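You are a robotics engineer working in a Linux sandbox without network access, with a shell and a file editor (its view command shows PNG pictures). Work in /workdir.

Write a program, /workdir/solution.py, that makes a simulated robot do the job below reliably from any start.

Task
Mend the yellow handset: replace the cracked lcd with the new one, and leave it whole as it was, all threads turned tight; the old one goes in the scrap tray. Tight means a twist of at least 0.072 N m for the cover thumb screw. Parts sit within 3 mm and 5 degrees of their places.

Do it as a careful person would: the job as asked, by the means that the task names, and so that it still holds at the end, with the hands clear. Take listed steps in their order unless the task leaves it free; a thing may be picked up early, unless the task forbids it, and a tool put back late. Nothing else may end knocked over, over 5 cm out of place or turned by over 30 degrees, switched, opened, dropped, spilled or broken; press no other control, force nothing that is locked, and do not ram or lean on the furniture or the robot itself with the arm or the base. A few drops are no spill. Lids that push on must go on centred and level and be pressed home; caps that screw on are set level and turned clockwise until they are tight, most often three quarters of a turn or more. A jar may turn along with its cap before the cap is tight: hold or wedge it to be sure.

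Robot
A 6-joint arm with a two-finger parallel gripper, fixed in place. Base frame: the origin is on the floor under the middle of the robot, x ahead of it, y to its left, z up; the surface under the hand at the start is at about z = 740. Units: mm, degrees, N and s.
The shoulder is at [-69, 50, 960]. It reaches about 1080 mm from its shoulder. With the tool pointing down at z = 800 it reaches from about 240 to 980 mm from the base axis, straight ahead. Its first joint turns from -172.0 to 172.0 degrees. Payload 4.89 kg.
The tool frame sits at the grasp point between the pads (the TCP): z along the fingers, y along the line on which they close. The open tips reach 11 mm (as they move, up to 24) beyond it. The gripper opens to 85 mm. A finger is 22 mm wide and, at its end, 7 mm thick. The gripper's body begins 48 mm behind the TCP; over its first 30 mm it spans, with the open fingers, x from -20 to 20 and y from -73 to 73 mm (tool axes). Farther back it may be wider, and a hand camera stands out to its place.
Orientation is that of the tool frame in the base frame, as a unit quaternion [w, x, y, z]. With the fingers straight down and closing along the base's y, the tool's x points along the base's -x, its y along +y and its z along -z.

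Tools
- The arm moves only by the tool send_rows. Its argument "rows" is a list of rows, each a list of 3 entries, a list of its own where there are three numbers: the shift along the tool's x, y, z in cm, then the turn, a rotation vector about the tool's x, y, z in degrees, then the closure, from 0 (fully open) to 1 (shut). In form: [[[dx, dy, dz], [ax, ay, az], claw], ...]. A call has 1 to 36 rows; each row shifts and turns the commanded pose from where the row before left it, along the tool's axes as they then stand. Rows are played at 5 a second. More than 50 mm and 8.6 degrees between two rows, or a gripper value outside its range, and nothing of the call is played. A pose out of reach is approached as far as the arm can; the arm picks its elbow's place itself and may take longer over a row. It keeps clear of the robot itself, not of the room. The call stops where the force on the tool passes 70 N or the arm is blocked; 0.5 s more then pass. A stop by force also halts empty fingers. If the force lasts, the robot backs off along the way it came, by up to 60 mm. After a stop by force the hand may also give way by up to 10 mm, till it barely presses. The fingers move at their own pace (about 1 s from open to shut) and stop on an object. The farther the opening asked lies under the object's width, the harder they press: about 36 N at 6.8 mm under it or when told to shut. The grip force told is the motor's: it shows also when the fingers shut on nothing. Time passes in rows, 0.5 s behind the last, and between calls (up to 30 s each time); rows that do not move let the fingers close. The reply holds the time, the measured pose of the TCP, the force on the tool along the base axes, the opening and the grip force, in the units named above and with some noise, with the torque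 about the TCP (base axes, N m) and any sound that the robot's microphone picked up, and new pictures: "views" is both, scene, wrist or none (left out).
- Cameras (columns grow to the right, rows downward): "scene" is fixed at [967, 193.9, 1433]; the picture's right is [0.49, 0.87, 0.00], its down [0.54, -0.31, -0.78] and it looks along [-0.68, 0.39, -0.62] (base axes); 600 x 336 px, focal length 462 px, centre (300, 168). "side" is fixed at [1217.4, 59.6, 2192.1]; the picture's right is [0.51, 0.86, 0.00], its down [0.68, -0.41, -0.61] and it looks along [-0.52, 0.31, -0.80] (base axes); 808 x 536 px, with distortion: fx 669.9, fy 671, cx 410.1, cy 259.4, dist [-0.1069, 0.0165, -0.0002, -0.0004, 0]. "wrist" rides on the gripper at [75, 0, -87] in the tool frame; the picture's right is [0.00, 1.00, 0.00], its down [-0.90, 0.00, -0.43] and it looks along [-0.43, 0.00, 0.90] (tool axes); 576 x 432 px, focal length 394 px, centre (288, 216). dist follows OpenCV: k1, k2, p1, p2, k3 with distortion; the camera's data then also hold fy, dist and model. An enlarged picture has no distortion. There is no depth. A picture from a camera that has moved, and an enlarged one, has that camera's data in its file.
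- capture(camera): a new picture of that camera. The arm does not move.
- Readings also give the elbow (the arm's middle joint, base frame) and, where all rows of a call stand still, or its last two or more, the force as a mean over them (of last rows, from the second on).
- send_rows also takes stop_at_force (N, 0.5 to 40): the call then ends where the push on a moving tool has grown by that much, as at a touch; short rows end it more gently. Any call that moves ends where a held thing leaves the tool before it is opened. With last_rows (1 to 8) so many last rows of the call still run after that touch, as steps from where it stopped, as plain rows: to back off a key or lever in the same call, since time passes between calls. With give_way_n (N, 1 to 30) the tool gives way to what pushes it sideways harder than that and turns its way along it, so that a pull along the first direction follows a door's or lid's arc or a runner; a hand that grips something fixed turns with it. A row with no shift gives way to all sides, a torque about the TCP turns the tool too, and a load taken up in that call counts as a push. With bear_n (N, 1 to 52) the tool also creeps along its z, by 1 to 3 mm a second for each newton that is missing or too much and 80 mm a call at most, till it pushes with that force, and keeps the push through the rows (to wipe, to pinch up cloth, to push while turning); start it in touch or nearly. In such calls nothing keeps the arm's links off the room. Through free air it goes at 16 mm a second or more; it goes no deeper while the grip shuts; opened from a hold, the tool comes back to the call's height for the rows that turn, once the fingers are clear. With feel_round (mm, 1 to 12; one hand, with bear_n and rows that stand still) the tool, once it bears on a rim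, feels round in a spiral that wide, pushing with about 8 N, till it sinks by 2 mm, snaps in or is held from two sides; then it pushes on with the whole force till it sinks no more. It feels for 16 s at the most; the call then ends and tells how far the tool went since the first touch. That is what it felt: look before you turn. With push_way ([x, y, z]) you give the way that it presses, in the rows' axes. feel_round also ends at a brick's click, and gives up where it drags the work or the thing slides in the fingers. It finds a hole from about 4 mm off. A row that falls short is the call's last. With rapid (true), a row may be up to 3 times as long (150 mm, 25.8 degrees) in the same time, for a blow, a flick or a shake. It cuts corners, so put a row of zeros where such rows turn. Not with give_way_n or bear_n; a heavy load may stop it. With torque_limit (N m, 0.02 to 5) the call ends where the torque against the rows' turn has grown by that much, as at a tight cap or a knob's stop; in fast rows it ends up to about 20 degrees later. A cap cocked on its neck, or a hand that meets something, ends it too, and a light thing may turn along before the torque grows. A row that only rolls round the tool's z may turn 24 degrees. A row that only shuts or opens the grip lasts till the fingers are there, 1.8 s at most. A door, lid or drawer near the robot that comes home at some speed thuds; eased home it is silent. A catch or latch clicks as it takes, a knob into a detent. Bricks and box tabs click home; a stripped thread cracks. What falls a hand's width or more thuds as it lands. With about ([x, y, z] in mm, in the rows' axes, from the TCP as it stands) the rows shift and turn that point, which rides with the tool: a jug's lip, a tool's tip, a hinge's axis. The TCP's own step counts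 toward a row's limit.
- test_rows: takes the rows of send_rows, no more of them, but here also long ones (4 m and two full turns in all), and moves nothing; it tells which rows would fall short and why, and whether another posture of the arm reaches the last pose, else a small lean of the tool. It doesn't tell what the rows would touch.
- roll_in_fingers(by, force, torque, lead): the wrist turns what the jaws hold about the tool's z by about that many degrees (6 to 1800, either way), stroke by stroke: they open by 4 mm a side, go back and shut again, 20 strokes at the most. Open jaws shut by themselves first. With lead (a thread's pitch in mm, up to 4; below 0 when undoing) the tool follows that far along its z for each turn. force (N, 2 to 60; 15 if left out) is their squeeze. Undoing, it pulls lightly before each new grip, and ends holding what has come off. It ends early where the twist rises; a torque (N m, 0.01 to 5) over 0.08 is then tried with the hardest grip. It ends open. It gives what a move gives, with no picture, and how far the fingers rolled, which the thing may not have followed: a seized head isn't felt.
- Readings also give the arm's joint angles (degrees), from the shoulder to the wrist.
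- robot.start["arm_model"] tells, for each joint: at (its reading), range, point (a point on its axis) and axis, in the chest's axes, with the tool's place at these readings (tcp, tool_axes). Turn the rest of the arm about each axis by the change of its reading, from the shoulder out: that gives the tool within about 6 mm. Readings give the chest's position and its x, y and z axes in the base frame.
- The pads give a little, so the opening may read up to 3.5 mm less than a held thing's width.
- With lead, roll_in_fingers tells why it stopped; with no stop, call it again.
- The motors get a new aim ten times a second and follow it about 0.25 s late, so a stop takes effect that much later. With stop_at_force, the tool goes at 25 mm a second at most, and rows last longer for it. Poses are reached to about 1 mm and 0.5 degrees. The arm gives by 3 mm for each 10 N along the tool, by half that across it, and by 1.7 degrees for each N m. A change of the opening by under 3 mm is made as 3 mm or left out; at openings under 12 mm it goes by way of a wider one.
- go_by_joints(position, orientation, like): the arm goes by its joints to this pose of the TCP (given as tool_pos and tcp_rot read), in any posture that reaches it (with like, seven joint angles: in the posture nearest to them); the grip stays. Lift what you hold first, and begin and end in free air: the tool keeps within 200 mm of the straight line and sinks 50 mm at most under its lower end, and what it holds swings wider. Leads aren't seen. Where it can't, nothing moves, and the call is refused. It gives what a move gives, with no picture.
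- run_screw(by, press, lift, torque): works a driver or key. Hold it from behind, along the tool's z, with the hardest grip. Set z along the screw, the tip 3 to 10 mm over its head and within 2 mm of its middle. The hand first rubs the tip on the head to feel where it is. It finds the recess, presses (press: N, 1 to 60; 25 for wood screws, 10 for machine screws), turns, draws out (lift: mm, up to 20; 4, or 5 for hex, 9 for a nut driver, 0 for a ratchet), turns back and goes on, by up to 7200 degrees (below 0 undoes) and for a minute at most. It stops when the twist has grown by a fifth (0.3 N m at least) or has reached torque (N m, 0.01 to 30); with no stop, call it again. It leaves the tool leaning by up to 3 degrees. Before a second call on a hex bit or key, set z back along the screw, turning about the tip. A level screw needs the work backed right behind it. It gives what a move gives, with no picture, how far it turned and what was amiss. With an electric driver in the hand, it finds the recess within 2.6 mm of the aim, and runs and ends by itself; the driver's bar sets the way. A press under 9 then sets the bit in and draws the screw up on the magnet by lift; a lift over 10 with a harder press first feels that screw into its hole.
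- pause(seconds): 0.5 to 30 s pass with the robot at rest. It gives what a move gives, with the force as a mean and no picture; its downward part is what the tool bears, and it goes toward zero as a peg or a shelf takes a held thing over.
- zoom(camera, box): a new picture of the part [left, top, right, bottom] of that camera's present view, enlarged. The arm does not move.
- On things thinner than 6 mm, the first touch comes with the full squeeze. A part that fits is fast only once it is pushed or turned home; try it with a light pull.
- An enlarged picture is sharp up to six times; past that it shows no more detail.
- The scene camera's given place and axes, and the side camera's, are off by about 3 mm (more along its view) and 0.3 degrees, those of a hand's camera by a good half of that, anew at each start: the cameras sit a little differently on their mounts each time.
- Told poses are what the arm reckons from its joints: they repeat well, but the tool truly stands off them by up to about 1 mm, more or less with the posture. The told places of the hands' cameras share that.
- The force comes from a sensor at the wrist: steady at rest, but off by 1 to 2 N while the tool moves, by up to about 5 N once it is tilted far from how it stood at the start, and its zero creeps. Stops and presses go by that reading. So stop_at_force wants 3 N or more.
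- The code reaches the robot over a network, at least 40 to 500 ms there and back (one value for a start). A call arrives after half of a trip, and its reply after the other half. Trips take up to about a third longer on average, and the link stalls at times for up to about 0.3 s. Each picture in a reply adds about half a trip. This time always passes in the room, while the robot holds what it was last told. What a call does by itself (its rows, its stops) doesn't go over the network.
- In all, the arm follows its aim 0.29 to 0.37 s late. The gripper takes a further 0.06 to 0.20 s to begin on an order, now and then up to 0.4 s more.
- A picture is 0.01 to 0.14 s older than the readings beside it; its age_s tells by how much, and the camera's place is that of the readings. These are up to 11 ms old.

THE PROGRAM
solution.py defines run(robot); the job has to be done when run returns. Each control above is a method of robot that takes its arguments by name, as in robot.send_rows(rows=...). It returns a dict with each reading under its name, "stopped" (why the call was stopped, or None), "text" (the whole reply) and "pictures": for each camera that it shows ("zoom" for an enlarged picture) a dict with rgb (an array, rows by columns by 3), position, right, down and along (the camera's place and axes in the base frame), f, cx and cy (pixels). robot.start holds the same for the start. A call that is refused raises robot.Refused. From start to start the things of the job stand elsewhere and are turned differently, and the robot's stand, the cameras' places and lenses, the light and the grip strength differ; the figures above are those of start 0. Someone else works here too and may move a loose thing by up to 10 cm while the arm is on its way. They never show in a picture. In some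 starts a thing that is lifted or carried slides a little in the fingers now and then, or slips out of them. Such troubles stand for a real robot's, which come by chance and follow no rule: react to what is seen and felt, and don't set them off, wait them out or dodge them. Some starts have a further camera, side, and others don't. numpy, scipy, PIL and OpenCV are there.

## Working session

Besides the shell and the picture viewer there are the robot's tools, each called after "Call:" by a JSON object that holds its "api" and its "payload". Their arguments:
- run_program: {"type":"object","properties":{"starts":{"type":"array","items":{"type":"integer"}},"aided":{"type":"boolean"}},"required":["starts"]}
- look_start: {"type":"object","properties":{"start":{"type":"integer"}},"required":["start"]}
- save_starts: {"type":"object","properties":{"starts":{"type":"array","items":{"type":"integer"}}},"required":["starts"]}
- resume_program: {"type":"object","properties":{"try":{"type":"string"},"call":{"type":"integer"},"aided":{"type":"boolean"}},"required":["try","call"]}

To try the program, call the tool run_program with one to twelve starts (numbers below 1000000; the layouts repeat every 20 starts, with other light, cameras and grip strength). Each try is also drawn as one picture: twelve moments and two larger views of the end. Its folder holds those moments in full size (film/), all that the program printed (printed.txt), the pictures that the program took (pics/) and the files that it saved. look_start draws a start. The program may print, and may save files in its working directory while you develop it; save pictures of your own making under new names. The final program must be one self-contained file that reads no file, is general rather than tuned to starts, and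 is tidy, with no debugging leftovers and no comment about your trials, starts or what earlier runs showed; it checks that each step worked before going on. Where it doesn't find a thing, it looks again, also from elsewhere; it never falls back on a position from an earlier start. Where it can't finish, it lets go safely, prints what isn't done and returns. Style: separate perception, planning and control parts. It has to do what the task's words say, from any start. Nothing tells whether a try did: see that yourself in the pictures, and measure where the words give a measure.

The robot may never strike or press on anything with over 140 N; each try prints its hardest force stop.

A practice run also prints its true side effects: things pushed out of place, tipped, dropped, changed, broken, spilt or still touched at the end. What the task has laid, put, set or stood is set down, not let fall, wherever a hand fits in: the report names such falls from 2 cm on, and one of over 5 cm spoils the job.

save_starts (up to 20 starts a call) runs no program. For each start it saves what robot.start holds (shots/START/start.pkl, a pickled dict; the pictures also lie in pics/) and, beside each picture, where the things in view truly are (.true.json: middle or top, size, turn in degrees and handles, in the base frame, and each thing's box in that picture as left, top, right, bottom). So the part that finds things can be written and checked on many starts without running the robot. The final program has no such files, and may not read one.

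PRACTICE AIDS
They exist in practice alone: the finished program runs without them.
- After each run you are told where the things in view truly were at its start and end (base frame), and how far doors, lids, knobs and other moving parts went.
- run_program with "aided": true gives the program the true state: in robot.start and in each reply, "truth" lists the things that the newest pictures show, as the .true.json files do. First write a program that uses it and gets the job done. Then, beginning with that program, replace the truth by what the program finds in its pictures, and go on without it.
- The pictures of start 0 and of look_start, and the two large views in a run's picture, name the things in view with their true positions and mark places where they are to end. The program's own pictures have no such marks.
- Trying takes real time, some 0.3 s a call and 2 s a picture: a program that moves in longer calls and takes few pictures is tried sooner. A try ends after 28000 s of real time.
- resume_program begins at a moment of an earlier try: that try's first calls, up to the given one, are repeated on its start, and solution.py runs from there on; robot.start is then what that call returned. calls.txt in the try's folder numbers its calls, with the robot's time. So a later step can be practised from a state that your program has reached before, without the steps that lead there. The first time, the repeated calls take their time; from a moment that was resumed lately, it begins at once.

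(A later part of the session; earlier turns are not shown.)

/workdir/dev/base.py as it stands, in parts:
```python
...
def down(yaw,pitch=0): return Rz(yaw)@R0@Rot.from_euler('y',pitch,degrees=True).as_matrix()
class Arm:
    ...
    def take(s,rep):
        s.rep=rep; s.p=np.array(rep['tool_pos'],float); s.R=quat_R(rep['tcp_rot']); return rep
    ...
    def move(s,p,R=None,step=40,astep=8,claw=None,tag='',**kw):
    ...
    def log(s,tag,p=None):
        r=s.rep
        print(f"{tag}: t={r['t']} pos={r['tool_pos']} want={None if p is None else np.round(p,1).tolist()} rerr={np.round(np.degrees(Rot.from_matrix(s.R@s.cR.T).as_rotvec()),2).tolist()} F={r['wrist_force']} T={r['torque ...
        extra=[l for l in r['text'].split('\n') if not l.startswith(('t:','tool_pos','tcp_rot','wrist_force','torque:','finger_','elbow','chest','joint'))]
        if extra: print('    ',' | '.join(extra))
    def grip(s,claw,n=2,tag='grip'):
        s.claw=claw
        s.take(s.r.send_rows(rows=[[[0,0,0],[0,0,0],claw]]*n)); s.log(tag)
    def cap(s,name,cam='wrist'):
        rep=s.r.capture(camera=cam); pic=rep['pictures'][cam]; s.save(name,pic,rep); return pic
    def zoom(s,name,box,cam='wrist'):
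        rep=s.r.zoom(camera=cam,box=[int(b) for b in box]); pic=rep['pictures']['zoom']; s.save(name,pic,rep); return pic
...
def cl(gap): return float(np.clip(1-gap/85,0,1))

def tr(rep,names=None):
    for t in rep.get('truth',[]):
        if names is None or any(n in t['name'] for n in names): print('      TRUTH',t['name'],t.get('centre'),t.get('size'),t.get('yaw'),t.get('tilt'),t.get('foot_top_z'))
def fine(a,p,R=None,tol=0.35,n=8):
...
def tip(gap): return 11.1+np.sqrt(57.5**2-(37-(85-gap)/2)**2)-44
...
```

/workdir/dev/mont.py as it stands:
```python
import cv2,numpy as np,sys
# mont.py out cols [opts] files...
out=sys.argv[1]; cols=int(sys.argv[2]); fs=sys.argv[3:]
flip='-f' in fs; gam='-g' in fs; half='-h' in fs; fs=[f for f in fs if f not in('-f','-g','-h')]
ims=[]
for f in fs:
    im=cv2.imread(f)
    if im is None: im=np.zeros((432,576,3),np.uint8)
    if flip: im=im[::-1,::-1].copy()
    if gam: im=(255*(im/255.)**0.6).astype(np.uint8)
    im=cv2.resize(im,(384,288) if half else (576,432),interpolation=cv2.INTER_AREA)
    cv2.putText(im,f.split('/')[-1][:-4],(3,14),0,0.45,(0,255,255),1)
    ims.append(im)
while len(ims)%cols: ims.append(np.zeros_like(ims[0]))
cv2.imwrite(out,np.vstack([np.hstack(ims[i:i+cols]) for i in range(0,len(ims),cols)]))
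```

Call:
{"api": "resume_program", "payload": {"try": "010_start0", "call": 115, "aided": true}}

```text
start 0: the program ran to its end; ended at 570 s after 55 calls; force stops 0; side effects: none; picture: runs/011_start0/film.png
truly, at the start (base frame, mm): new lcd middle [498.0, 438.0, 754.0], turned 159.0 degrees; handset chassis middle [390.0, 555.0, 768.0], turned 0.0 degrees; handset back cover middle [390.0, 555.0, 778.0], turned 0.0 degrees; handset front cover middle [390.0, 555.0, 770.0], turned 0.0 degrees; cover thumb screw middle [334.0, 555.0, 784.0], turned 0.0 degrees; cover thumb screw middle [443.0, 555.0, 784.0], turned 0.0 degrees; scrap top [590.0, 670.0, 744.0], turned 0.0 degrees; parts rest middle [190.0, 645.0, 746.0], turned 0.0 degrees; screw stand middle [390.0, 670.0, 746.0], turned 0.0 degrees; leaflet middle [390.0, 914.0, 873.0], turned 0.0 degrees
truly, at the end (base frame, mm): new lcd middle [498.0, 438.0, 754.0], turned 159.0 degrees; handset main board middle [190.0, 549.0, 754.0], turned 0.0 degrees; handset chassis middle [190.0, 644.0, 759.0], turned 0.0 degrees; handset battery middle [189.0, 644.0, 767.0], turned 0.0 degrees; handset back cover middle [190.0, 739.0, 757.0], turned 0.0 degrees; handset front cover middle [390.0, 555.0, 770.0], turned 0.0 degrees; loudspeaker middle [149.0, 644.0, 768.0], turned 0.0 degrees; handset camera middle [229.0, 644.0, 768.0], turned 0.0 degrees; cover thumb screw middle [373.0, 670.0, 753.0], turned -3.0 degrees; cover thumb screw middle [407.0, 670.0, 753.0], turned -8.0 degrees; cracked lcd middle [590.0, 669.0, 746.0], turned 0.0 degrees; scrap top [590.0, 670.0, 744.0], turned 0.0 degrees; parts rest middle [508.0, 469.0, 746.0], turned 11.0 degrees; scrap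 tray middle [590.0, 670.0, 752.0], turned 0.0 degrees; screw stand middle [390.0, 670.0, 746.0], turned 0.0 degrees; open phone body middle [875.0, 532.0, 755.0], turned 0.0 degrees
 t=553.2 pos=[590.3, 669.6, 837.8] want=[590, 670, 840] rerr=[-0.46, 0.11, -0.11] F=[0.0, 0.5, 0.3] T=[-0.06, -0.02, -0.01] gap=40.1 ff=17.2 stop=None
move: t=555.2 pos=[590.4, 669.3, 773.0] want=[590, 670, 775] rerr=[-0.46, 0.0, -0.11] F=[0.7, 0.1, 0.5] T=[0.0, 0.08, 0.02] gap=40.1 ff=17.6 stop=None
move: t=556.9 pos=[590.5, 669.8, 767.6] want=[590, 670, 755] rerr=[-0.46, 0.11, -0.11] F=[0.8, -0.1, 1.1] T=[0.02, 0.13, 0.02] gap=40.1 ff=17.3 stop=stopped in row 5: the force on the tool changed by as much as was asked; the commanded pose now lies on the row's line, as far along as the tool got
     stopped in row 5: the force on the tool changed by as much as was asked; the commanded pose now lies on the row's line, as far along as the tool got
grip: t=558.4 pos=[590.5, 669.8, 767.6] want=None rerr=[-0.46, 0.11, -0.11] F=[0.7, 0.0, 0.5] T=[0.0, 0.1, 0.01] gap=50.0 ff=0.2 stop=None
     mean force: [0.65, -0.09, 0.72]
move: t=559.6 pos=[590.2, 670.1, 879.8] want=[590, 670, 880] rerr=[-0.46, 0.0, -0.11] F=[0.0, 0.3, 0.3] T=[-0.03, 0.01, 0.0] gap=50.0 ff=0.0 stop=None
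move: t=561.6 pos=[404.6, 555.3, 901.5] want=[405, 555, 900] rerr=[-0.14, -0.32, -0.09] F=[1.9, 0.3, 1.0] T=[-0.03, 0.2, 0.02] gap=85.1 ff=0.0 stop=None
      TRUTH new lcd [498.0, 438.0, 754.0] [47.0, 40.0, 5.0] 159.0 0 [752.0, 757.0]
      TRUTH handset main board [190.0, 549.0, 754.0] [122.0, 46.0, 4.0] 0.0 0 [752.0, 756.0]
      TRUTH handset chassis [190.0, 644.0, 759.0] [132.0, 56.0, 14.0] 0.0 0 [752.0, 766.0]
      TRUTH handset battery [189.0, 644.0, 767.0] [53.0, 34.0, 8.0] 0.0 0 [764.0, 771.0]
      TRUTH handset back cover [190.0, 739.0, 757.0] [132.0, 56.0, 11.0] 0.0 0 [752.0, 763.0]
      TRUTH handset front cover [390.0, 555.0, 770.0] [132.0, 56.0, 23.0] 0.0 0 [758.0, 781.0]
      TRUTH loudspeaker [149.0, 644.0, 768.0] [16.0, 32.0, 8.0] 0.0 0 [764.0, 772.0]
      TRUTH handset camera [229.0, 644.0, 768.0] [14.0, 14.0, 8.0] 0.0 0 [764.0, 772.0]
      TRUTH cracked lcd [590.0, 669.0, 746.0] [47.0, 40.0, 5.0] 0.0 0 [744.0, 749.0]
move: t=565.3 pos=[390.4, 500.0, 951.6] want=[390, 500, 950] rerr=[-0.27, 0.24, 0.05] F=[0.0, 0.6, -0.2] T=[-0.08, -0.05, -0.03] gap=85.1 ff=0.1 stop=None
move: t=566.8 pos=[390.2, 489.4, 831.9] want=[390, 490, 830] rerr=[-0.62, -0.07, 0.23] F=[-0.3, 0.7, -0.3] T=[-0.09, -0.12, -0.07] gap=85.1 ff=0.1 stop=None
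move: t=570.1 pos=[527.6, 437.7, 881.2] want=[528, 438, 880] rerr=[-0.34, 0.0, 0.0] F=[0.1, 0.3, -0.4] T=[-0.03, 0.01, 0.01] gap=85.1 ff=0.1 stop=None
```

```bash
cd /workdir; d=$(ls -d runs/011*); cut -c1-170 $d/printed.txt | grep -v "stopped in row" | grep -E "grip|fine|lcd|front" ; tail -1 $d/calls.txt; python3 dev/mont.py dev/a.png 3 -g $d/x_{board_held,board_rest,lcdb,lcd_held,tray,pocketb,s0,s1,newz}.png
```

```text
fine1: t=512.4 pos=[390.0, 555.2, 786.6] want=[390.0, 555.0, 786.9] rerr=[-0.23, 0.0, 0.0] F=[0.2, 0.7, 0.5] T=[-0.1, 0.01, 0.03] gap=56.0 ff=0.0 stop=None
grip: t=514.3 pos=[390.0, 555.2, 786.6] want=None rerr=[0.0, 0.46, 0.0] F=[0.1, 0.8, 0.2] T=[-0.08, 0.0, 0.03] gap=46.0 ff=17.5 stop=None
grip: t=530.2 pos=[189.4, 549.6, 778.4] want=None rerr=[-0.23, 0.0, 0.0] F=[0.2, 0.3, 1.1] T=[-0.03, 0.04, 0.02] gap=57.6 ff=0.1 stop=None
      TRUTH new lcd [498.0, 438.0, 754.0] [47.0, 40.0, 5.0] 159.0 0 [752.0, 757.0]
      TRUTH handset front cover [390.0, 555.0, 770.0] [132.0, 56.0, 23.0] 0.0 0 [758.0, 781.0]
      TRUTH cracked lcd [412.0, 555.0, 764.0] [47.0, 40.0, 5.0] 0.0 0 [761.0, 766.0]
fine7: t=545.5 pos=[412.6, 555.4, 784.6] want=[412.0, 555.0, 784.5] rerr=[-0.46, 0.0, -0.11] F=[-0.1, 0.0, 0.0] T=[0.02, 0.0, 0.01] gap=50.4 ff=0.0 stop=None
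grip: t=547.3 pos=[412.6, 555.4, 784.6] want=None rerr=[-0.46, 0.0, -0.11] F=[-0.1, 0.3, -0.1] T=[-0.02, -0.01, 0.02] gap=40.1 ff=17.0 stop=None
grip: t=558.4 pos=[590.5, 669.8, 767.6] want=None rerr=[-0.46, 0.11, -0.11] F=[0.7, 0.0, 0.5] T=[0.0, 0.1, 0.01] gap=50.0 ff=0.2 stop=None
      TRUTH new lcd [498.0, 438.0, 754.0] [47.0, 40.0, 5.0] 159.0 0 [752.0, 757.0]
      TRUTH handset front cover [390.0, 555.0, 770.0] [132.0, 56.0, 23.0] 0.0 0 [758.0, 781.0]
      TRUTH cracked lcd [590.0, 669.0, 746.0] [47.0, 40.0, 5.0] 0.0 0 [744.0, 749.0]
170 570.3 s zoom
```

View /workdir/dev/a.png

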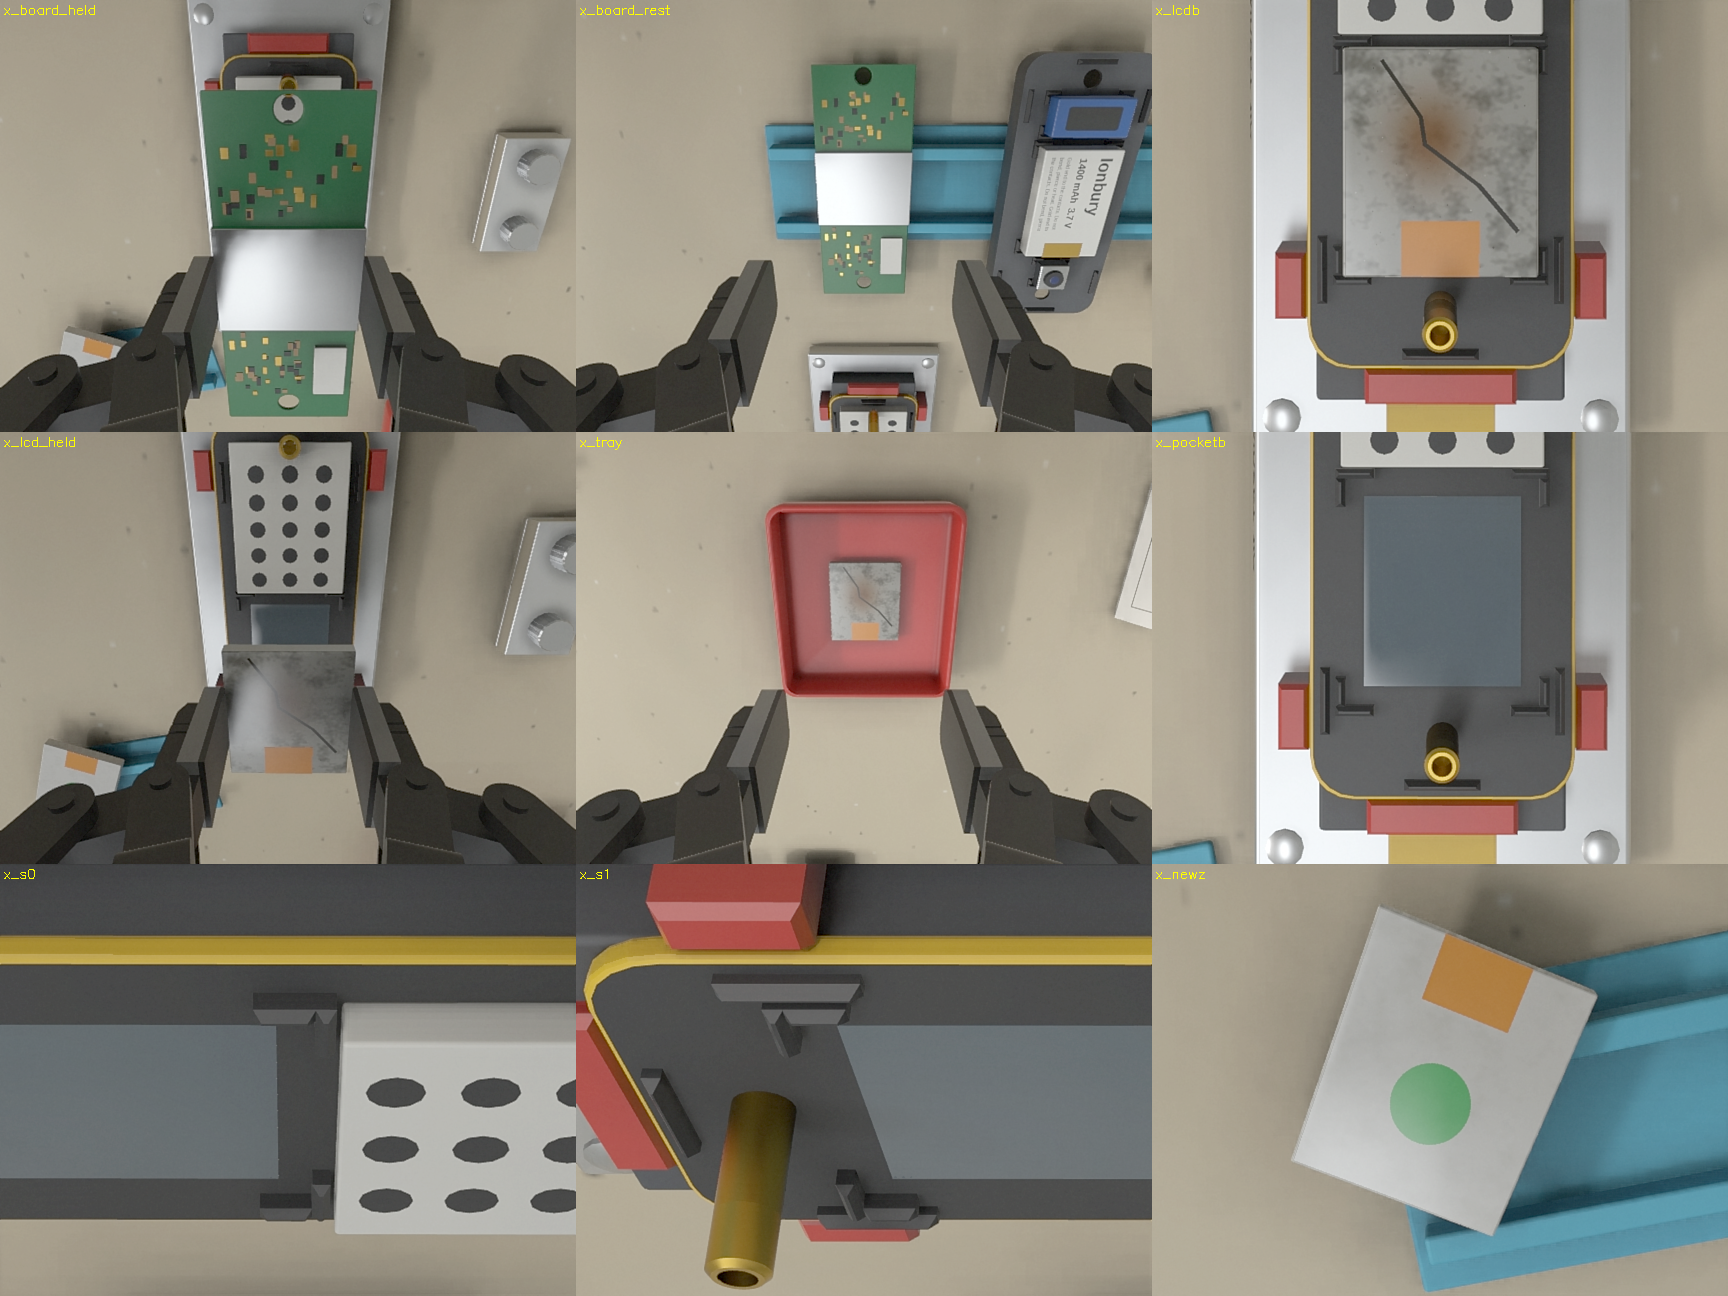

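```bash
cd /workdir; cat > dev/e1.py <<'E'
def run(robot):
    a=Arm(robot)
    a.move([498,438,840],down(80),claw=cl(54))
    a.move([498,438,820],down(159),claw=cl(54))
    fine(a,[498,438,752.9+tip(40)])
    a.grip(cl(36),4)
    a.move(a.cp+[0,0,8],step=2)
    a.move(a.cp+[0,0,60],step=10)
    a.move([450,500,840],down(80),step=20)
    a.move([412,555,820],down(0),step=20)
    a.cap('new_held'); a.zoom('new_heldz',[144,150,432,366])
    fine(a,[412,555,790])
    a.move([412,555,780],step=1,stop_at_force=4)
    a.grip(cl(48),3)
    a.move([412,555,850],step=15)
    a.cap('new_in'); tr(robot.capture(camera='wrist'),['lcd'])
    for name,y,ztip,w,zp in [('board',549.5,751,46,804),('chassis',644.5,755,56,804),('cover',739.5,754.5,56,806)]:
        a.move([190,y,850],claw=cl(w+12))
        fine(a,[190,y,ztip+tip(w)],n=3)
        a.grip(cl(w-4),4)
        a.move(a.cp+[0,0,8],step=2)
        a.move([190,y,840],step=15)
        a.move([390,555,840],step=15)
        fine(a,[390,555,zp+2],n=4)
        a.move([390,555,778],step=1,stop_at_force=4)
        a.grip(cl(w+10),3)
        a.move([390,555,870],step=15)
        a.cap(name+'_in'); tr(robot.capture(camera='wrist'),['handset','lcd'])
    a.move([373,670,850],claw=cl(26))
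    fine(a,[373,670,753.5+tip(15)],n=3)
    a.grip(cl(10),4)
    a.move(a.cp+[0,0,10],step=2)
    a.move([373,670,850],step=15)
    a.move([334,555,840],down(-100),step=15)
    fine(a,[334,555,819],n=4)
    a.move([334,555,805],step=1,stop_at_force=3)
    tr(robot.capture(camera='wrist'),['screw'])
    for i in range(2):
        a.take(robot.roll_in_fingers(by=360,force=20,lead=0.7)); a.log('roll')
        tr(robot.capture(camera='wrist'),['screw'])
E
cat dev/base.py dev/e1.py > solution.py
```

```text
(no output)
```

Call:
{"api": "resume_program", "payload": {"try": "011_start0", "call": 170, "aided": true}}

```text
start 0: the program ran to its end; ended at 731 s after 104 calls; force stops 1, the hardest at 72 N; side effects: hs back is still touched; hs screw0 is still touched; picture: runs/012_start0/film.png
truly, at the start (base frame, mm): new lcd middle [498.0, 438.0, 754.0], turned 159.0 degrees; handset chassis middle [390.0, 555.0, 768.0], turned 0.0 degrees; handset back cover middle [390.0, 555.0, 778.0], turned 0.0 degrees; handset front cover middle [390.0, 555.0, 770.0], turned 0.0 degrees; cover thumb screw middle [334.0, 555.0, 784.0], turned 0.0 degrees; cover thumb screw middle [443.0, 555.0, 784.0], turned 0.0 degrees; scrap top [590.0, 670.0, 744.0], turned 0.0 degrees; parts rest middle [190.0, 645.0, 746.0], turned 0.0 degrees; screw stand middle [390.0, 670.0, 746.0], turned 0.0 degrees; leaflet middle [390.0, 914.0, 873.0], turned 0.0 degrees
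truly, at the end (base frame, mm): new lcd middle [412.0, 549.0, 768.0], turned 2.0 degrees; handset main board middle [387.0, 492.0, 746.0], turned -1.0 degrees; handset chassis middle [394.0, 565.0, 778.0], turned 3.0 degrees; handset battery middle [393.0, 566.0, 786.0], turned 3.0 degrees; handset back cover middle [394.0, 564.0, 789.0], turned 5.0 degrees; handset front cover middle [390.0, 555.0, 770.0], turned 0.0 degrees; loudspeaker middle [353.0, 564.0, 786.0], turned 3.0 degrees; handset camera middle [433.0, 568.0, 786.0], turned 3.0 degrees; cover thumb screw middle [77.0, 97.0, 148.0], turned -160.0 degrees; cover thumb screw middle [407.0, 670.0, 753.0], turned -8.0 degrees; cracked lcd middle [412.0, 555.0, 764.0], turned 0.0 degrees; scrap top [590.0, 663.0, 744.0], turned 0.0 degrees; screw stand middle [390.0, 670.0, 746.0], turned 0.0 degrees; parts rest middle [190.0, 645.0, 746.0], turned 0.0 degrees; parts rest middle [508.0, 469.0, 746.0], turned 11.0 degrees; scrap tray middle [590.0, 663.0, 752.0], turned 0.0 degrees
-2.41, -0.23, 0.46] F=[-0.1, 0.1, 0.0] T=[0.01, -0.02, 0.01] gap=15.2 ff=19.4 stop=None
     stops so far: 1, the hardest at 72 N
move: t=706.9 pos=[332.6, 565.0, 840.8] want=[334, 555, 840] rerr=[-2.51, 0.14, 0.67] F=[-0.1, 0.9, 0.2] T=[-0.1, 0.0, 0.03] gap=14.8 ff=19.6 stop=None
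     stops so far: 1, the hardest at 72 N
fine3: t=711.7 pos=[334.1, 554.7, 819.3] want=[334.0, 555.0, 819.0] rerr=[-2.42, 0.21, 0.67] F=[-4.7, -0.3, 14.3] T=[-0.03, 0.05, -0.03] gap=14.8 ff=19.5 stop=None
     stops so far: 1, the hardest at 72 N
move: t=712.9 pos=[334.3, 554.8, 819.5] want=[334, 555, 805] rerr=[-2.51, 0.14, 0.67] F=[-0.2, 0.0, 1.2] T=[-0.03, 0.02, 0.0] gap=14.8 ff=19.1 stop=stopped in row 3: the force on the tool changed by as much as was asked; the commanded pose now lies on the row's line, as far along as the tool got
     stops so far: 1, the hardest at 72 N | stopped in row 3: the force on the tool changed by as much as was asked; the commanded pose now lies on the row's line, as far along as the tool got
      TRUTH cover thumb screw [335.0, 556.0, 801.0] [15.0, 15.0, 16.0] -112.0 38 [789.0, 813.0]
      TRUTH cover thumb screw [407.0, 670.0, 753.0] [15.0, 15.0, 16.0] -8.0 0 [745.0, 761.0]
      TRUTH screw stand [390.0, 670.0, 746.0] [60.0, 30.0, 12.0] 0.0 0 [740.0, 752.0]
roll: t=729.1 pos=[334.7, 554.2, 819.2] want=None rerr=[0.08, -3.44, -179.37] F=[0.1, 0.4, 0.7] T=[-0.07, 0.05, 0.02] gap=0.0 ff=28.3 stop=the grip shut on nothing
     mean force: [0.17, 0.62, 0.87] | heard: thud | stops so far: 1, the hardest at 72 N | fingers rolled: 0.0 | strokes: 0 | stopped: the grip shut on nothing
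      TRUTH cover thumb screw [77.0, 97.0, 148.0] [15.0, 15.0, 16.0] -160.0 180 [140.0, 156.0]
      TRUTH cover thumb screw [407.0, 670.0, 753.0] [15.0, 15.0, 16.0] -8.0 0 [745.0, 761.0]
      TRUTH screw stand [390.0, 670.0, 746.0] [60.0, 30.0, 12.0] 0.0 0 [740.0, 752.0]
roll: t=731.3 pos=[334.7, 554.2, 819.2] want=None rerr=[0.08, -3.44, -179.37] F=[-0.1, 0.5, 0.8] T=[-0.08, 0.03, 0.01] gap=0.0 ff=28.5 stop=the jaws are shut, and hold nothing
     mean force: [0.04, 0.52, 0.73] | stops so far: 1, the hardest at 72 N | fingers rolled: 0.0 | strokes: 0 | stopped: the jaws are shut, and hold nothing
      TRUTH cover thumb screw [77.0, 97.0, 148.0] [15.0, 15.0, 16.0] -160.0 180 [140.0, 156.0]
      TRUTH cover thumb screw [407.0, 670.0, 753.0] [15.0, 15.0, 16.0] -8.0 0 [745.0, 761.0]
      TRUTH screw stand [390.0, 670.0, 746.0] [60.0, 30.0, 12.0] 0.0 0 [740.0, 752.0]
```

```bash
cd /workdir; d=$(ls -d runs/012*); cut -c1-170 $d/printed.txt | grep -v "^     stopped in row" | grep -E "grip|fine|TRUTH|roll|stop=stop" | grep -v -E "camera|battery|front" ; tail -8 $d/calls.txt; python3 dev/mont.py dev/a.png 3 -g $d/x_{new_held,new_heldz,new_in,board_in,chassis_in,cover_in}.png
```

```text
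fine5: t=585.6 pos=[498.1, 437.7, 775.4] want=[498.0, 438.0, 775.6] rerr=[0.34, -0.06, 0.02] F=[0.4, 0.0, 0.3] T=[0.02, 0.08, 0.01] gap=54.0 ff=0.0 stop=None
grip: t=587.4 pos=[497.5, 438.2, 775.6] want=None rerr=[0.34, -0.06, 0.02] F=[-0.3, -0.1, 0.4] T=[0.02, -0.02, 0.0] gap=40.1 ff=17.0 stop=None
fine7: t=605.5 pos=[412.9, 553.6, 793.3] want=[412.0, 555.0, 790.0] rerr=[-2.75, 0.11, 0.57] F=[-2.0, -5.0, 6.7] T=[-0.23, 0.13, 0.03] gap=39.5 ff=18.3 stop=stopped in ro
move: t=606.7 pos=[412.8, 553.5, 793.8] want=[412, 555, 780] rerr=[-2.75, 0.0, 0.57] F=[0.1, -0.9, 1.9] T=[-0.04, 0.04, 0.01] gap=39.5 ff=17.6 stop=stopped in row 3: the 
grip: t=608.2 pos=[413.4, 554.6, 792.8] want=None rerr=[-2.75, 0.0, 0.57] F=[0.2, -0.1, 0.6] T=[0.04, 0.02, 0.01] gap=48.8 ff=0.1 stop=None
      TRUTH new lcd [412.0, 548.0, 769.0] [47.0, 40.0, 5.0] 2.0 0 [766.0, 771.0]
      TRUTH cracked lcd [412.0, 555.0, 764.0] [47.0, 40.0, 5.0] 0.0 0 [761.0, 766.0]
fine2: t=616.9 pos=[190.1, 549.2, 773.0] want=[190.0, 549.5, 772.9] rerr=[-2.41, -0.11, 0.46] F=[0.2, 0.5, 0.6] T=[-0.03, 0.05, 0.01] gap=57.6 ff=0.0 stop=None
grip: t=618.8 pos=[190.1, 549.2, 773.0] want=None rerr=[-2.41, -0.11, 0.46] F=[0.4, 0.4, 0.5] T=[-0.04, 0.06, 0.02] gap=41.6 ff=0.1 stop=None
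fine3: t=630.4 pos=[390.2, 555.5, 806.0] want=[390.0, 555.0, 806.0] rerr=[-2.41, -0.11, 0.46] F=[0.1, 0.2, 0.1] T=[0.02, 0.02, 0.0] gap=41.6 ff=0.1 stop=None
move: t=634.4 pos=[389.9, 559.3, 792.2] want=[390, 555, 778] rerr=[-2.52, -0.11, 0.46] F=[0.3, -0.2, 1.4] T=[0.03, 0.07, 0.02] gap=41.6 ff=0.2 stop=stopped in row 17: the
grip: t=636.1 pos=[389.9, 559.3, 792.2] want=None rerr=[-2.52, -0.11, 0.46] F=[0.4, -0.1, 0.4] T=[0.03, 0.08, 0.02] gap=55.7 ff=0.1 stop=None
      TRUTH new lcd [412.0, 549.0, 769.0] [47.0, 40.0, 5.0] 2.0 0 [766.0, 771.0]
      TRUTH handset main board [387.0, 492.0, 746.0] [122.0, 46.0, 4.0] -1.0 10 [740.0, 753.0]
      TRUTH handset chassis [190.0, 644.0, 759.0] [132.0, 56.0, 14.0] 0.0 0 [752.0, 766.0]
      TRUTH handset back cover [190.0, 739.0, 757.0] [132.0, 56.0, 11.0] 0.0 0 [752.0, 763.0]
      TRUTH cracked lcd [412.0, 555.0, 764.0] [47.0, 40.0, 5.0] 0.0 0 [761.0, 766.0]
fine2: t=644.1 pos=[189.7, 644.5, 775.3] want=[190.0, 644.5, 775.0] rerr=[-2.52, -0.11, 0.46] F=[0.6, 0.9, 0.0] T=[-0.1, 0.1, 0.02] gap=67.6 ff=0.1 stop=None
grip: t=646.0 pos=[189.7, 644.6, 775.5] want=None rerr=[-2.52, -0.11, 0.46] F=[0.3, 0.9, 0.1] T=[-0.12, 0.05, 0.02] gap=56.0 ff=17.6 stop=None
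fine3: t=657.6 pos=[389.8, 555.3, 806.2] want=[390.0, 555.0, 806.0] rerr=[-2.52, -0.11, 0.46] F=[-0.1, 0.3, -0.1] T=[-0.01, 0.01, 0.01] gap=56.0 ff=16.8 stop=None
move: t=661.0 pos=[389.4, 558.2, 794.8] want=[390, 555, 778] rerr=[-2.52, -0.23, 0.46] F=[0.1, 0.1, 0.5] T=[0.02, 0.01, 0.01] gap=56.0 ff=16.3 stop=stopped in row 14: the
grip: t=662.7 pos=[389.4, 558.2, 794.8] want=None rerr=[-2.52, -0.23, 0.46] F=[0.3, 0.0, 0.3] T=[0.03, 0.06, 0.01] gap=66.3 ff=0.0 stop=None
      TRUTH new lcd [412.0, 549.0, 769.0] [47.0, 40.0, 5.0] 2.0 0 [766.0, 771.0]
      TRUTH handset main board [387.0, 492.0, 746.0] [122.0, 46.0, 4.0] -1.0 10 [740.0, 753.0]
      TRUTH handset chassis [390.0, 556.0, 778.0] [132.0, 56.0, 14.0] 0.0 15 [763.0, 792.0]
      TRUTH handset back cover [190.0, 739.0, 757.0] [132.0, 56.0, 11.0] 0.0 0 [752.0, 763.0]
      TRUTH cracked lcd [412.0, 555.0, 764.0] [47.0, 40.0, 5.0] 0.0 0 [761.0, 766.0]
fine2: t=673.5 pos=[190.2, 739.5, 774.5] want=[190.0, 739.5, 774.5] rerr=[-2.52, -0.11, 0.46] F=[0.0, 0.6, -0.1] T=[-0.08, 0.01, 0.01] gap=69.2 ff=0.0 stop=None
grip: t=675.4 pos=[190.2, 739.6, 774.8] want=None rerr=[-2.41, -0.11, 0.46] F=[0.0, 0.5, 0.1] T=[-0.05, 0.0, 0.0] gap=56.0 ff=20.9 stop=None
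fine3: t=687.1 pos=[390.0, 554.7, 808.0] want=[390.0, 555.0, 808.0] rerr=[-2.41, -0.23, 0.46] F=[-0.2, 0.5, 0.2] T=[-0.07, -0.02, 0.0] gap=56.0 ff=20.7 stop=None
move: t=688.7 pos=[389.8, 556.1, 806.7] want=[390, 555, 778] rerr=[-2.41, -0.23, 0.46] F=[0.2, 0.0, 0.8] T=[0.03, 0.0, 0.0] gap=56.0 ff=20.8 stop=stopped in row 5: the fo
grip: t=690.4 pos=[389.8, 556.1, 806.8] want=None rerr=[-2.41, -0.23, 0.46] F=[0.2, 0.1, 0.3] T=[0.02, 0.03, 0.01] gap=65.9 ff=0.1 stop=None
      TRUTH new lcd [412.0, 549.0, 769.0] [47.0, 40.0, 5.0] 2.0 0 [766.0, 771.0]
      TRUTH handset main board [387.0, 492.0, 746.0] [122.0, 46.0, 4.0] -1.0 10 [740.0, 753.0]
      TRUTH handset chassis [390.0, 557.0, 778.0] [132.0, 56.0, 14.0] 0.0 16 [763.0, 792.0]
      TRUTH handset back cover [389.0, 558.0, 789.0] [132.0, 56.0, 11.0] 1.0 13 [777.0, 800.0]
      TRUTH cracked lcd [412.0, 555.0, 764.0] [47.0, 40.0, 5.0] 0.0 0 [761.0, 766.0]
fine2: t=698.6 pos=[373.0, 670.5, 778.2] want=[373.0, 670.0, 778.1] rerr=[-2.52, -0.23, 0.46] F=[0.4, -0.1, -0.3] T=[0.01, 0.07, -0.01] gap=26.0 ff=0.1 stop=None
grip: t=700.5 pos=[373.0, 670.5, 778.2] want=None rerr=[-2.41, -0.23, 0.46] F=[0.4, 0.3, 0.0] T=[-0.03, 0.07, -0.01] gap=15.2 ff=20.3 stop=None
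fine3: t=711.7 pos=[334.1, 554.7, 819.3] want=[334.0, 555.0, 819.0] rerr=[-2.42, 0.21, 0.67] F=[-4.7, -0.3, 14.3] T=[-0.03, 0.05, -0.03] gap=14.8 ff=19.5 stop=None
move: t=712.9 pos=[334.3, 554.8, 819.5] want=[334, 555, 805] rerr=[-2.51, 0.14, 0.67] F=[-0.2, 0.0, 1.2] T=[-0.03, 0.02, 0.0] gap=14.8 ff=19.1 stop=stopped in row 3: the 
      TRUTH cover thumb screw [335.0, 556.0, 801.0] [15.0, 15.0, 16.0] -112.0 38 [789.0, 813.0]
      TRUTH cover thumb screw [407.0, 670.0, 753.0] [15.0, 15.0, 16.0] -8.0 0 [745.0, 761.0]
      TRUTH screw stand [390.0, 670.0, 746.0] [60.0, 30.0, 12.0] 0.0 0 [740.0, 752.0]
roll: t=729.1 pos=[334.7, 554.2, 819.2] want=None rerr=[0.08, -3.44, -179.37] F=[0.1, 0.4, 0.7] T=[-0.07, 0.05, 0.02] gap=0.0 ff=28.3 stop=the grip shut on nothing
     mean force: [0.17, 0.62, 0.87] | heard: thud | stops so far: 1, the hardest at 72 N | fingers rolled: 0.0 | strokes: 0 | stopped: the grip shut on nothing
      TRUTH cover thumb screw [77.0, 97.0, 148.0] [15.0, 15.0, 16.0] -160.0 180 [140.0, 156.0]
      TRUTH cover thumb screw [407.0, 670.0, 753.0] [15.0, 15.0, 16.0] -8.0 0 [745.0, 761.0]
      TRUTH screw stand [390.0, 670.0, 746.0] [60.0, 30.0, 12.0] 0.0 0 [740.0, 752.0]
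roll: t=731.3 pos=[334.7, 554.2, 819.2] want=None rerr=[0.08, -3.44, -179.37] F=[-0.1, 0.5, 0.8] T=[-0.08, 0.03, 0.01] gap=0.0 ff=28.5 stop=the jaws are shut, and hold no
     mean force: [0.04, 0.52, 0.73] | stops so far: 1, the hardest at 72 N | fingers rolled: 0.0 | strokes: 0 | stopped: the jaws are shut, and hold nothing
      TRUTH cover thumb screw [77.0, 97.0, 148.0] [15.0, 15.0, 16.0] -160.0 180 [140.0, 156.0]
      TRUTH cover thumb screw [407.0, 670.0, 753.0] [15.0, 15.0, 16.0] -8.0 0 [745.0, 761.0]
      TRUTH screw stand [390.0, 670.0, 746.0] [60.0, 30.0, 12.0] 0.0 0 [740.0, 752.0]
267 710.8 s send_rows
268 711.7 s send_rows
269 712.9 s send_rows
270 712.9 s capture
271 729.1 s roll_in_fingers
272 729.1 s capture
273 731.3 s roll_in_fingers
274 731.4 s capture
```

View /workdir/dev/a.png

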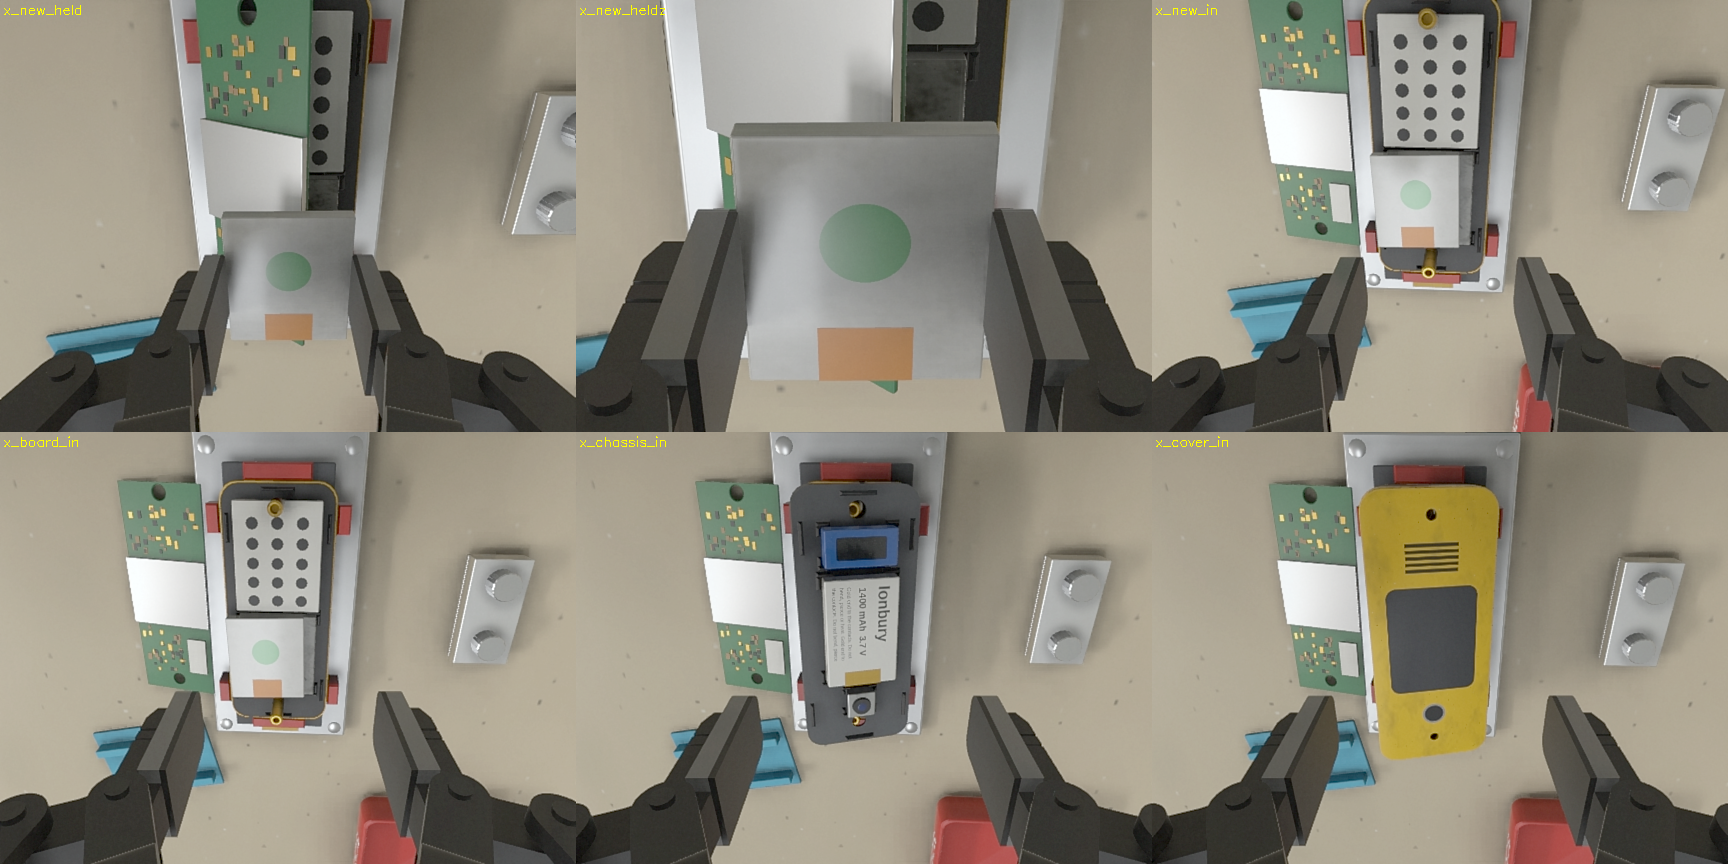

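View /workdir/runs/012_start0/film.png

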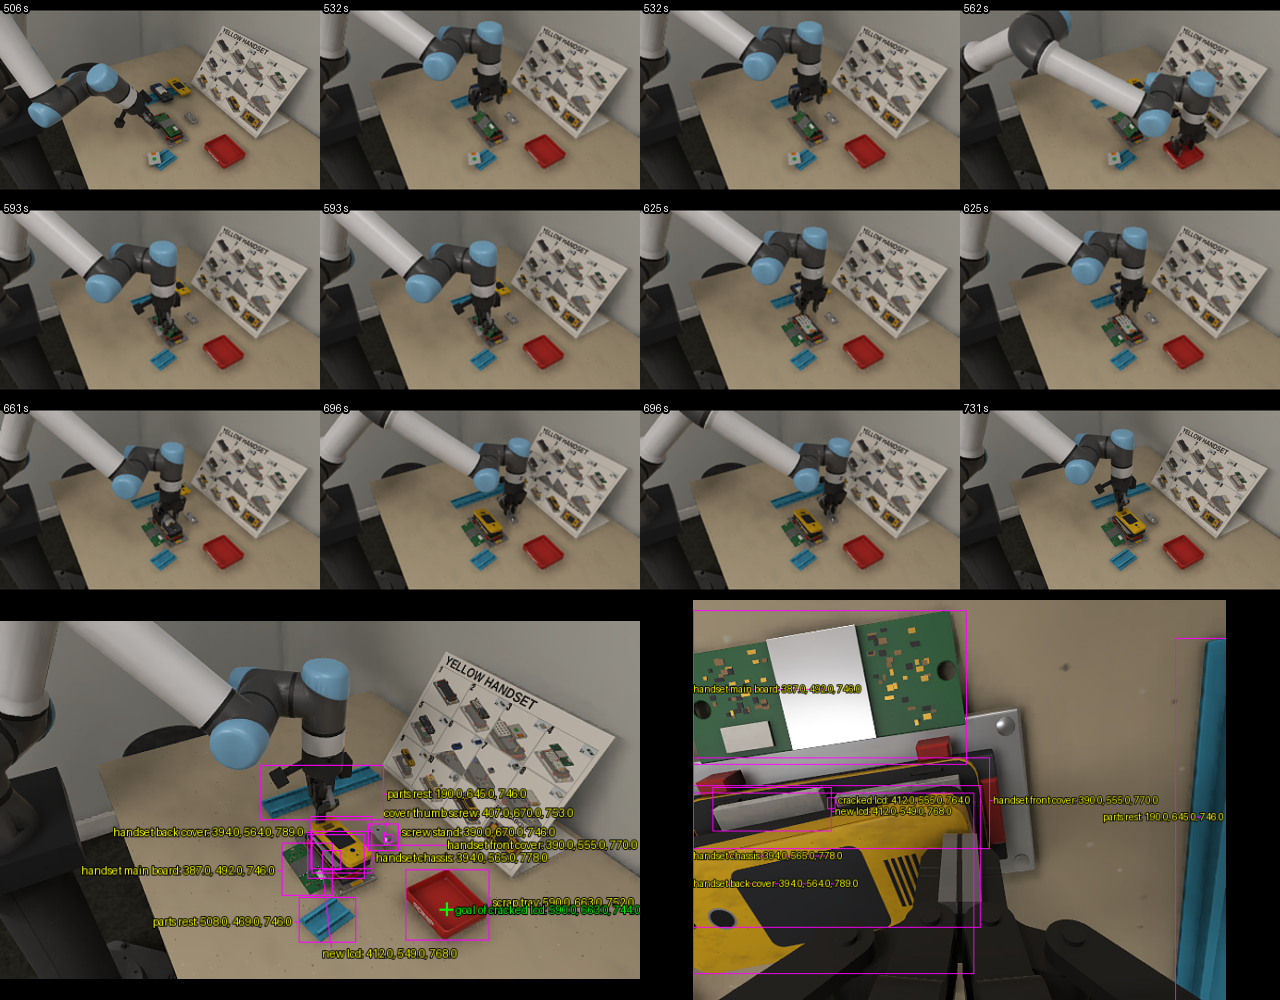

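```bash
cd /workdir; head -5 runs/012*/printed.txt | cut -c1-250; ls runs/012*/pics | head -50 | tr '\n' ' '; echo; paste <(sed -n 113,150p runs/011*/calls.txt) <(sed -n 113,150p runs/012*/calls.txt); cut -c1-200 runs/011*/printed.txt | head -14
```

```text
move: t=576.8 pos=[498.0, 438.9, 840.2] want=[498, 438, 840] rerr=[0.34, 0.13, 0.1] F=[0.3, 0.2, 1.1] T=[-0.01, 0.01, 0.0] gap=54.0 ff=0.0 stop=None
move: t=579.5 pos=[497.6, 438.8, 819.8] want=[498, 438, 820] rerr=[0.34, -0.06, 0.13] F=[0.3, 0.7, 0.2] T=[-0.1, 0.04, 0.02] gap=54.0 ff=0.0 stop=None
fine5: t=585.6 pos=[498.1, 437.7, 775.4] want=[498.0, 438.0, 775.6] rerr=[0.34, -0.06, 0.02] F=[0.4, 0.0, 0.3] T=[0.02, 0.08, 0.01] gap=54.0 ff=0.0 stop=None
grip: t=587.4 pos=[497.5, 438.2, 775.6] want=None rerr=[0.34, -0.06, 0.02] F=[-0.3, -0.1, 0.4] T=[0.02, -0.02, 0.0] gap=40.1 ff=17.0 stop=None
     mean force: [0.12, 0.11, 0.53]
193_zoom.json 193_zoom.png 208_wrist.json 208_wrist.png 209_zoom.json 209_zoom.png 222_wrist.json 222_wrist.png 223_wrist.json 223_wrist.png 242_wrist.json 242_wrist.png 243_wrist.json 243_wrist.png 261_wrist.json 261_wrist.png 262_wrist.json 262_wrist.png 279_wrist.json 279_wrist.png 280_wrist.json 280_wrist.png 297_wrist.json 297_wrist.png 299_wrist.json 299_wrist.png 301_wrist.json 301_wrist.png 
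113 505.5 s zoom	113 505.5 s zoom
114 505.6 s zoom	114 505.6 s zoom
115 508.7 s send_rows	115 508.7 s send_rows
116 509.8 s send_rows	116 509.8 s send_rows
117 511.5 s send_rows	117 511.5 s send_rows
118 512.4 s send_rows	118 512.4 s send_rows
119 514.3 s send_rows	119 514.3 s send_rows
120 517.4 s send_rows	120 517.4 s send_rows
121 518.8 s send_rows	121 519.0 s send_rows
122 518.9 s capture	122 519.0 s capture
123 519.0 s zoom	123 519.1 s zoom
124 522.5 s send_rows	124 522.7 s send_rows
125 523.6 s send_rows	125 524.5 s send_rows
126 528.5 s send_rows	126 527.8 s send_rows
127 530.2 s send_rows	127 529.4 s send_rows
128 531.3 s send_rows	128 530.5 s send_rows
129 531.3 s capture	129 530.6 s capture
130 533.2 s send_rows	130 532.5 s send_rows
131 533.3 s capture	131 532.5 s capture
132 534.8 s send_rows	132 534.1 s send_rows
133 534.9 s capture	133 534.1 s capture
134 535.0 s capture	134 534.2 s capture
135 535.1 s zoom	135 534.3 s zoom
136 535.2 s zoom	136 534.4 s zoom
137 536.7 s send_rows	137 536.1 s send_rows
138 538.4 s send_rows	138 537.8 s send_rows
139 539.3 s send_rows	139 538.8 s send_rows
140 540.2 s send_rows	140 539.6 s send_rows
141 541.1 s send_rows	141 540.5 s send_rows
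142 541.9 s send_rows	142 541.4 s send_rows
143 542.8 s send_rows	143 542.3 s send_rows
144 543.7 s send_rows	144 543.1 s send_rows
145 544.6 s send_rows	145 544.0 s send_rows
146 545.5 s send_rows	146 544.9 s send_rows
147 547.3 s send_rows	147 551.2 s send_rows
148 549.2 s send_rows	148 553.0 s send_rows
149 550.7 s send_rows	149 554.5 s send_rows
150 550.7 s capture	150 554.6 s capture
move: t=509.8 pos=[390.6, 556.4, 829.6] want=[390, 555, 830] rerr=[-0.34, 0.0, 0.0] F=[0.1, 0.4, 0.5] T=[-0.05, 0.02, 0.02] gap=56.0 ff=0.0 stop=None
fine1: t=512.4 pos=[390.0, 555.2, 786.6] want=[390.0, 555.0, 786.9] rerr=[-0.23, 0.0, 0.0] F=[0.2, 0.7, 0.5] T=[-0.1, 0.01, 0.03] gap=56.0 ff=0.0 stop=None
grip: t=514.3 pos=[390.0, 555.2, 786.6] want=None rerr=[0.0, 0.46, 0.0] F=[0.1, 0.8, 0.2] T=[-0.08, 0.0, 0.03] gap=46.0 ff=17.5 stop=None
     mean force: [-0.04, 0.58, 0.21]
move: t=517.4 pos=[389.8, 555.5, 804.4] want=[389.6, 554.0, 804.4] rerr=[0.0, 0.46, 0.0] F=[0.4, 0.0, -0.3] T=[0.01, 0.06, 0.02] gap=46.0 ff=17.9 stop=None
move: t=518.8 pos=[389.6, 555.2, 844.5] want=[389.6, 554.0, 844.4] rerr=[0.11, 0.46, 0.0] F=[-0.4, 0.0, -0.2] T=[0.01, -0.06, -0.01] gap=46.0 ff=17.5 stop=None
move: t=522.5 pos=[189.8, 549.5, 840.9] want=[190, 550, 840] rerr=[0.0, 0.46, 0.0] F=[0.6, 0.5, -0.3] T=[-0.05, 0.1, 0.01] gap=46.0 ff=17.5 stop=None
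move: t=523.6 pos=[189.9, 549.9, 815.4] want=[190, 550, 785] rerr=[-0.34, 0.11, 0.0] F=[0.1, 0.6, 0.3] T=[-0.07, 0.02, 0.01] gap=41.6 ff=0.0 stop=stopped in row 3: the held thing left the tool; the co
     stopped in row 3: the held thing left the tool; the commanded pose is now the measured one
move: t=528.5 pos=[189.4, 549.6, 778.4] want=[190, 550, 765] rerr=[-0.23, 0.0, 0.0] F=[0.4, 0.1, 1.7] T=[0.01, 0.03, 0.02] gap=41.6 ff=0.0 stop=stopped in row 22: the force on the tool changed by as m
     stopped in row 22: the force on the tool changed by as much as was asked; the commanded pose now lies on the row's line, as far along as the tool got
grip: t=530.2 pos=[189.4, 549.6, 778.4] want=None rerr=[-0.23, 0.0, 0.0] F=[0.2, 0.3, 1.1] T=[-0.03, 0.04, 0.02] gap=57.6 ff=0.1 stop=None
     mean force: [0.25, 0.19, 1.2]
move: t=531.3 pos=[189.8, 550.4, 850.1] want=[190, 550, 850] rerr=[-0.23, 0.0, 0.0] F=[0.1, 0.5, 0.2] T=[-0.04, 0.0, -0.01] gap=57.6 ff=0.1 stop=None
```

```bash
cd /workdir; cat > dev/e1.py <<'E'
def run(robot):
    a=Arm(robot)
    a.move([390,555,830],down(0),claw=cl(56))
    a.move([390,555,765+tip(46)],step=10)
    a.grip(cl(42),4)
    a.move(a.cp+[0,0,18],step=1.5)
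    a.zoom('h0',[192,200,384,344])
    a.move([190,550,806],down(0),step=15)
    a.move([190,550,782],step=10)
    for i in range(4):
        a.zoom(f'h{i+1}',[192,200,384,344])
        a.take(robot.pause(seconds=5)); a.log('hold')
    a.move([190,550,765],step=2,stop_at_force=3)
    a.grip(cl(58),3)
    a.move([190,550,830])
    tr(robot.capture(camera='wrist'),['board'])
    for k in range(3):
        a.move([190,550,751+tip(46)],step=10)
        a.grip(cl(42),4)
        a.move([190,550,800],step=5)
        a.move([190,500,800],step=5)
        a.move([190,550,800],step=5)
        a.move([190,550,782],step=5)
        a.move([190,550,765],step=2,stop_at_force=3)
        a.grip(cl(58),3)
E
cat dev/base.py dev/e1.py > solution.py
```

```text
(no output)
```

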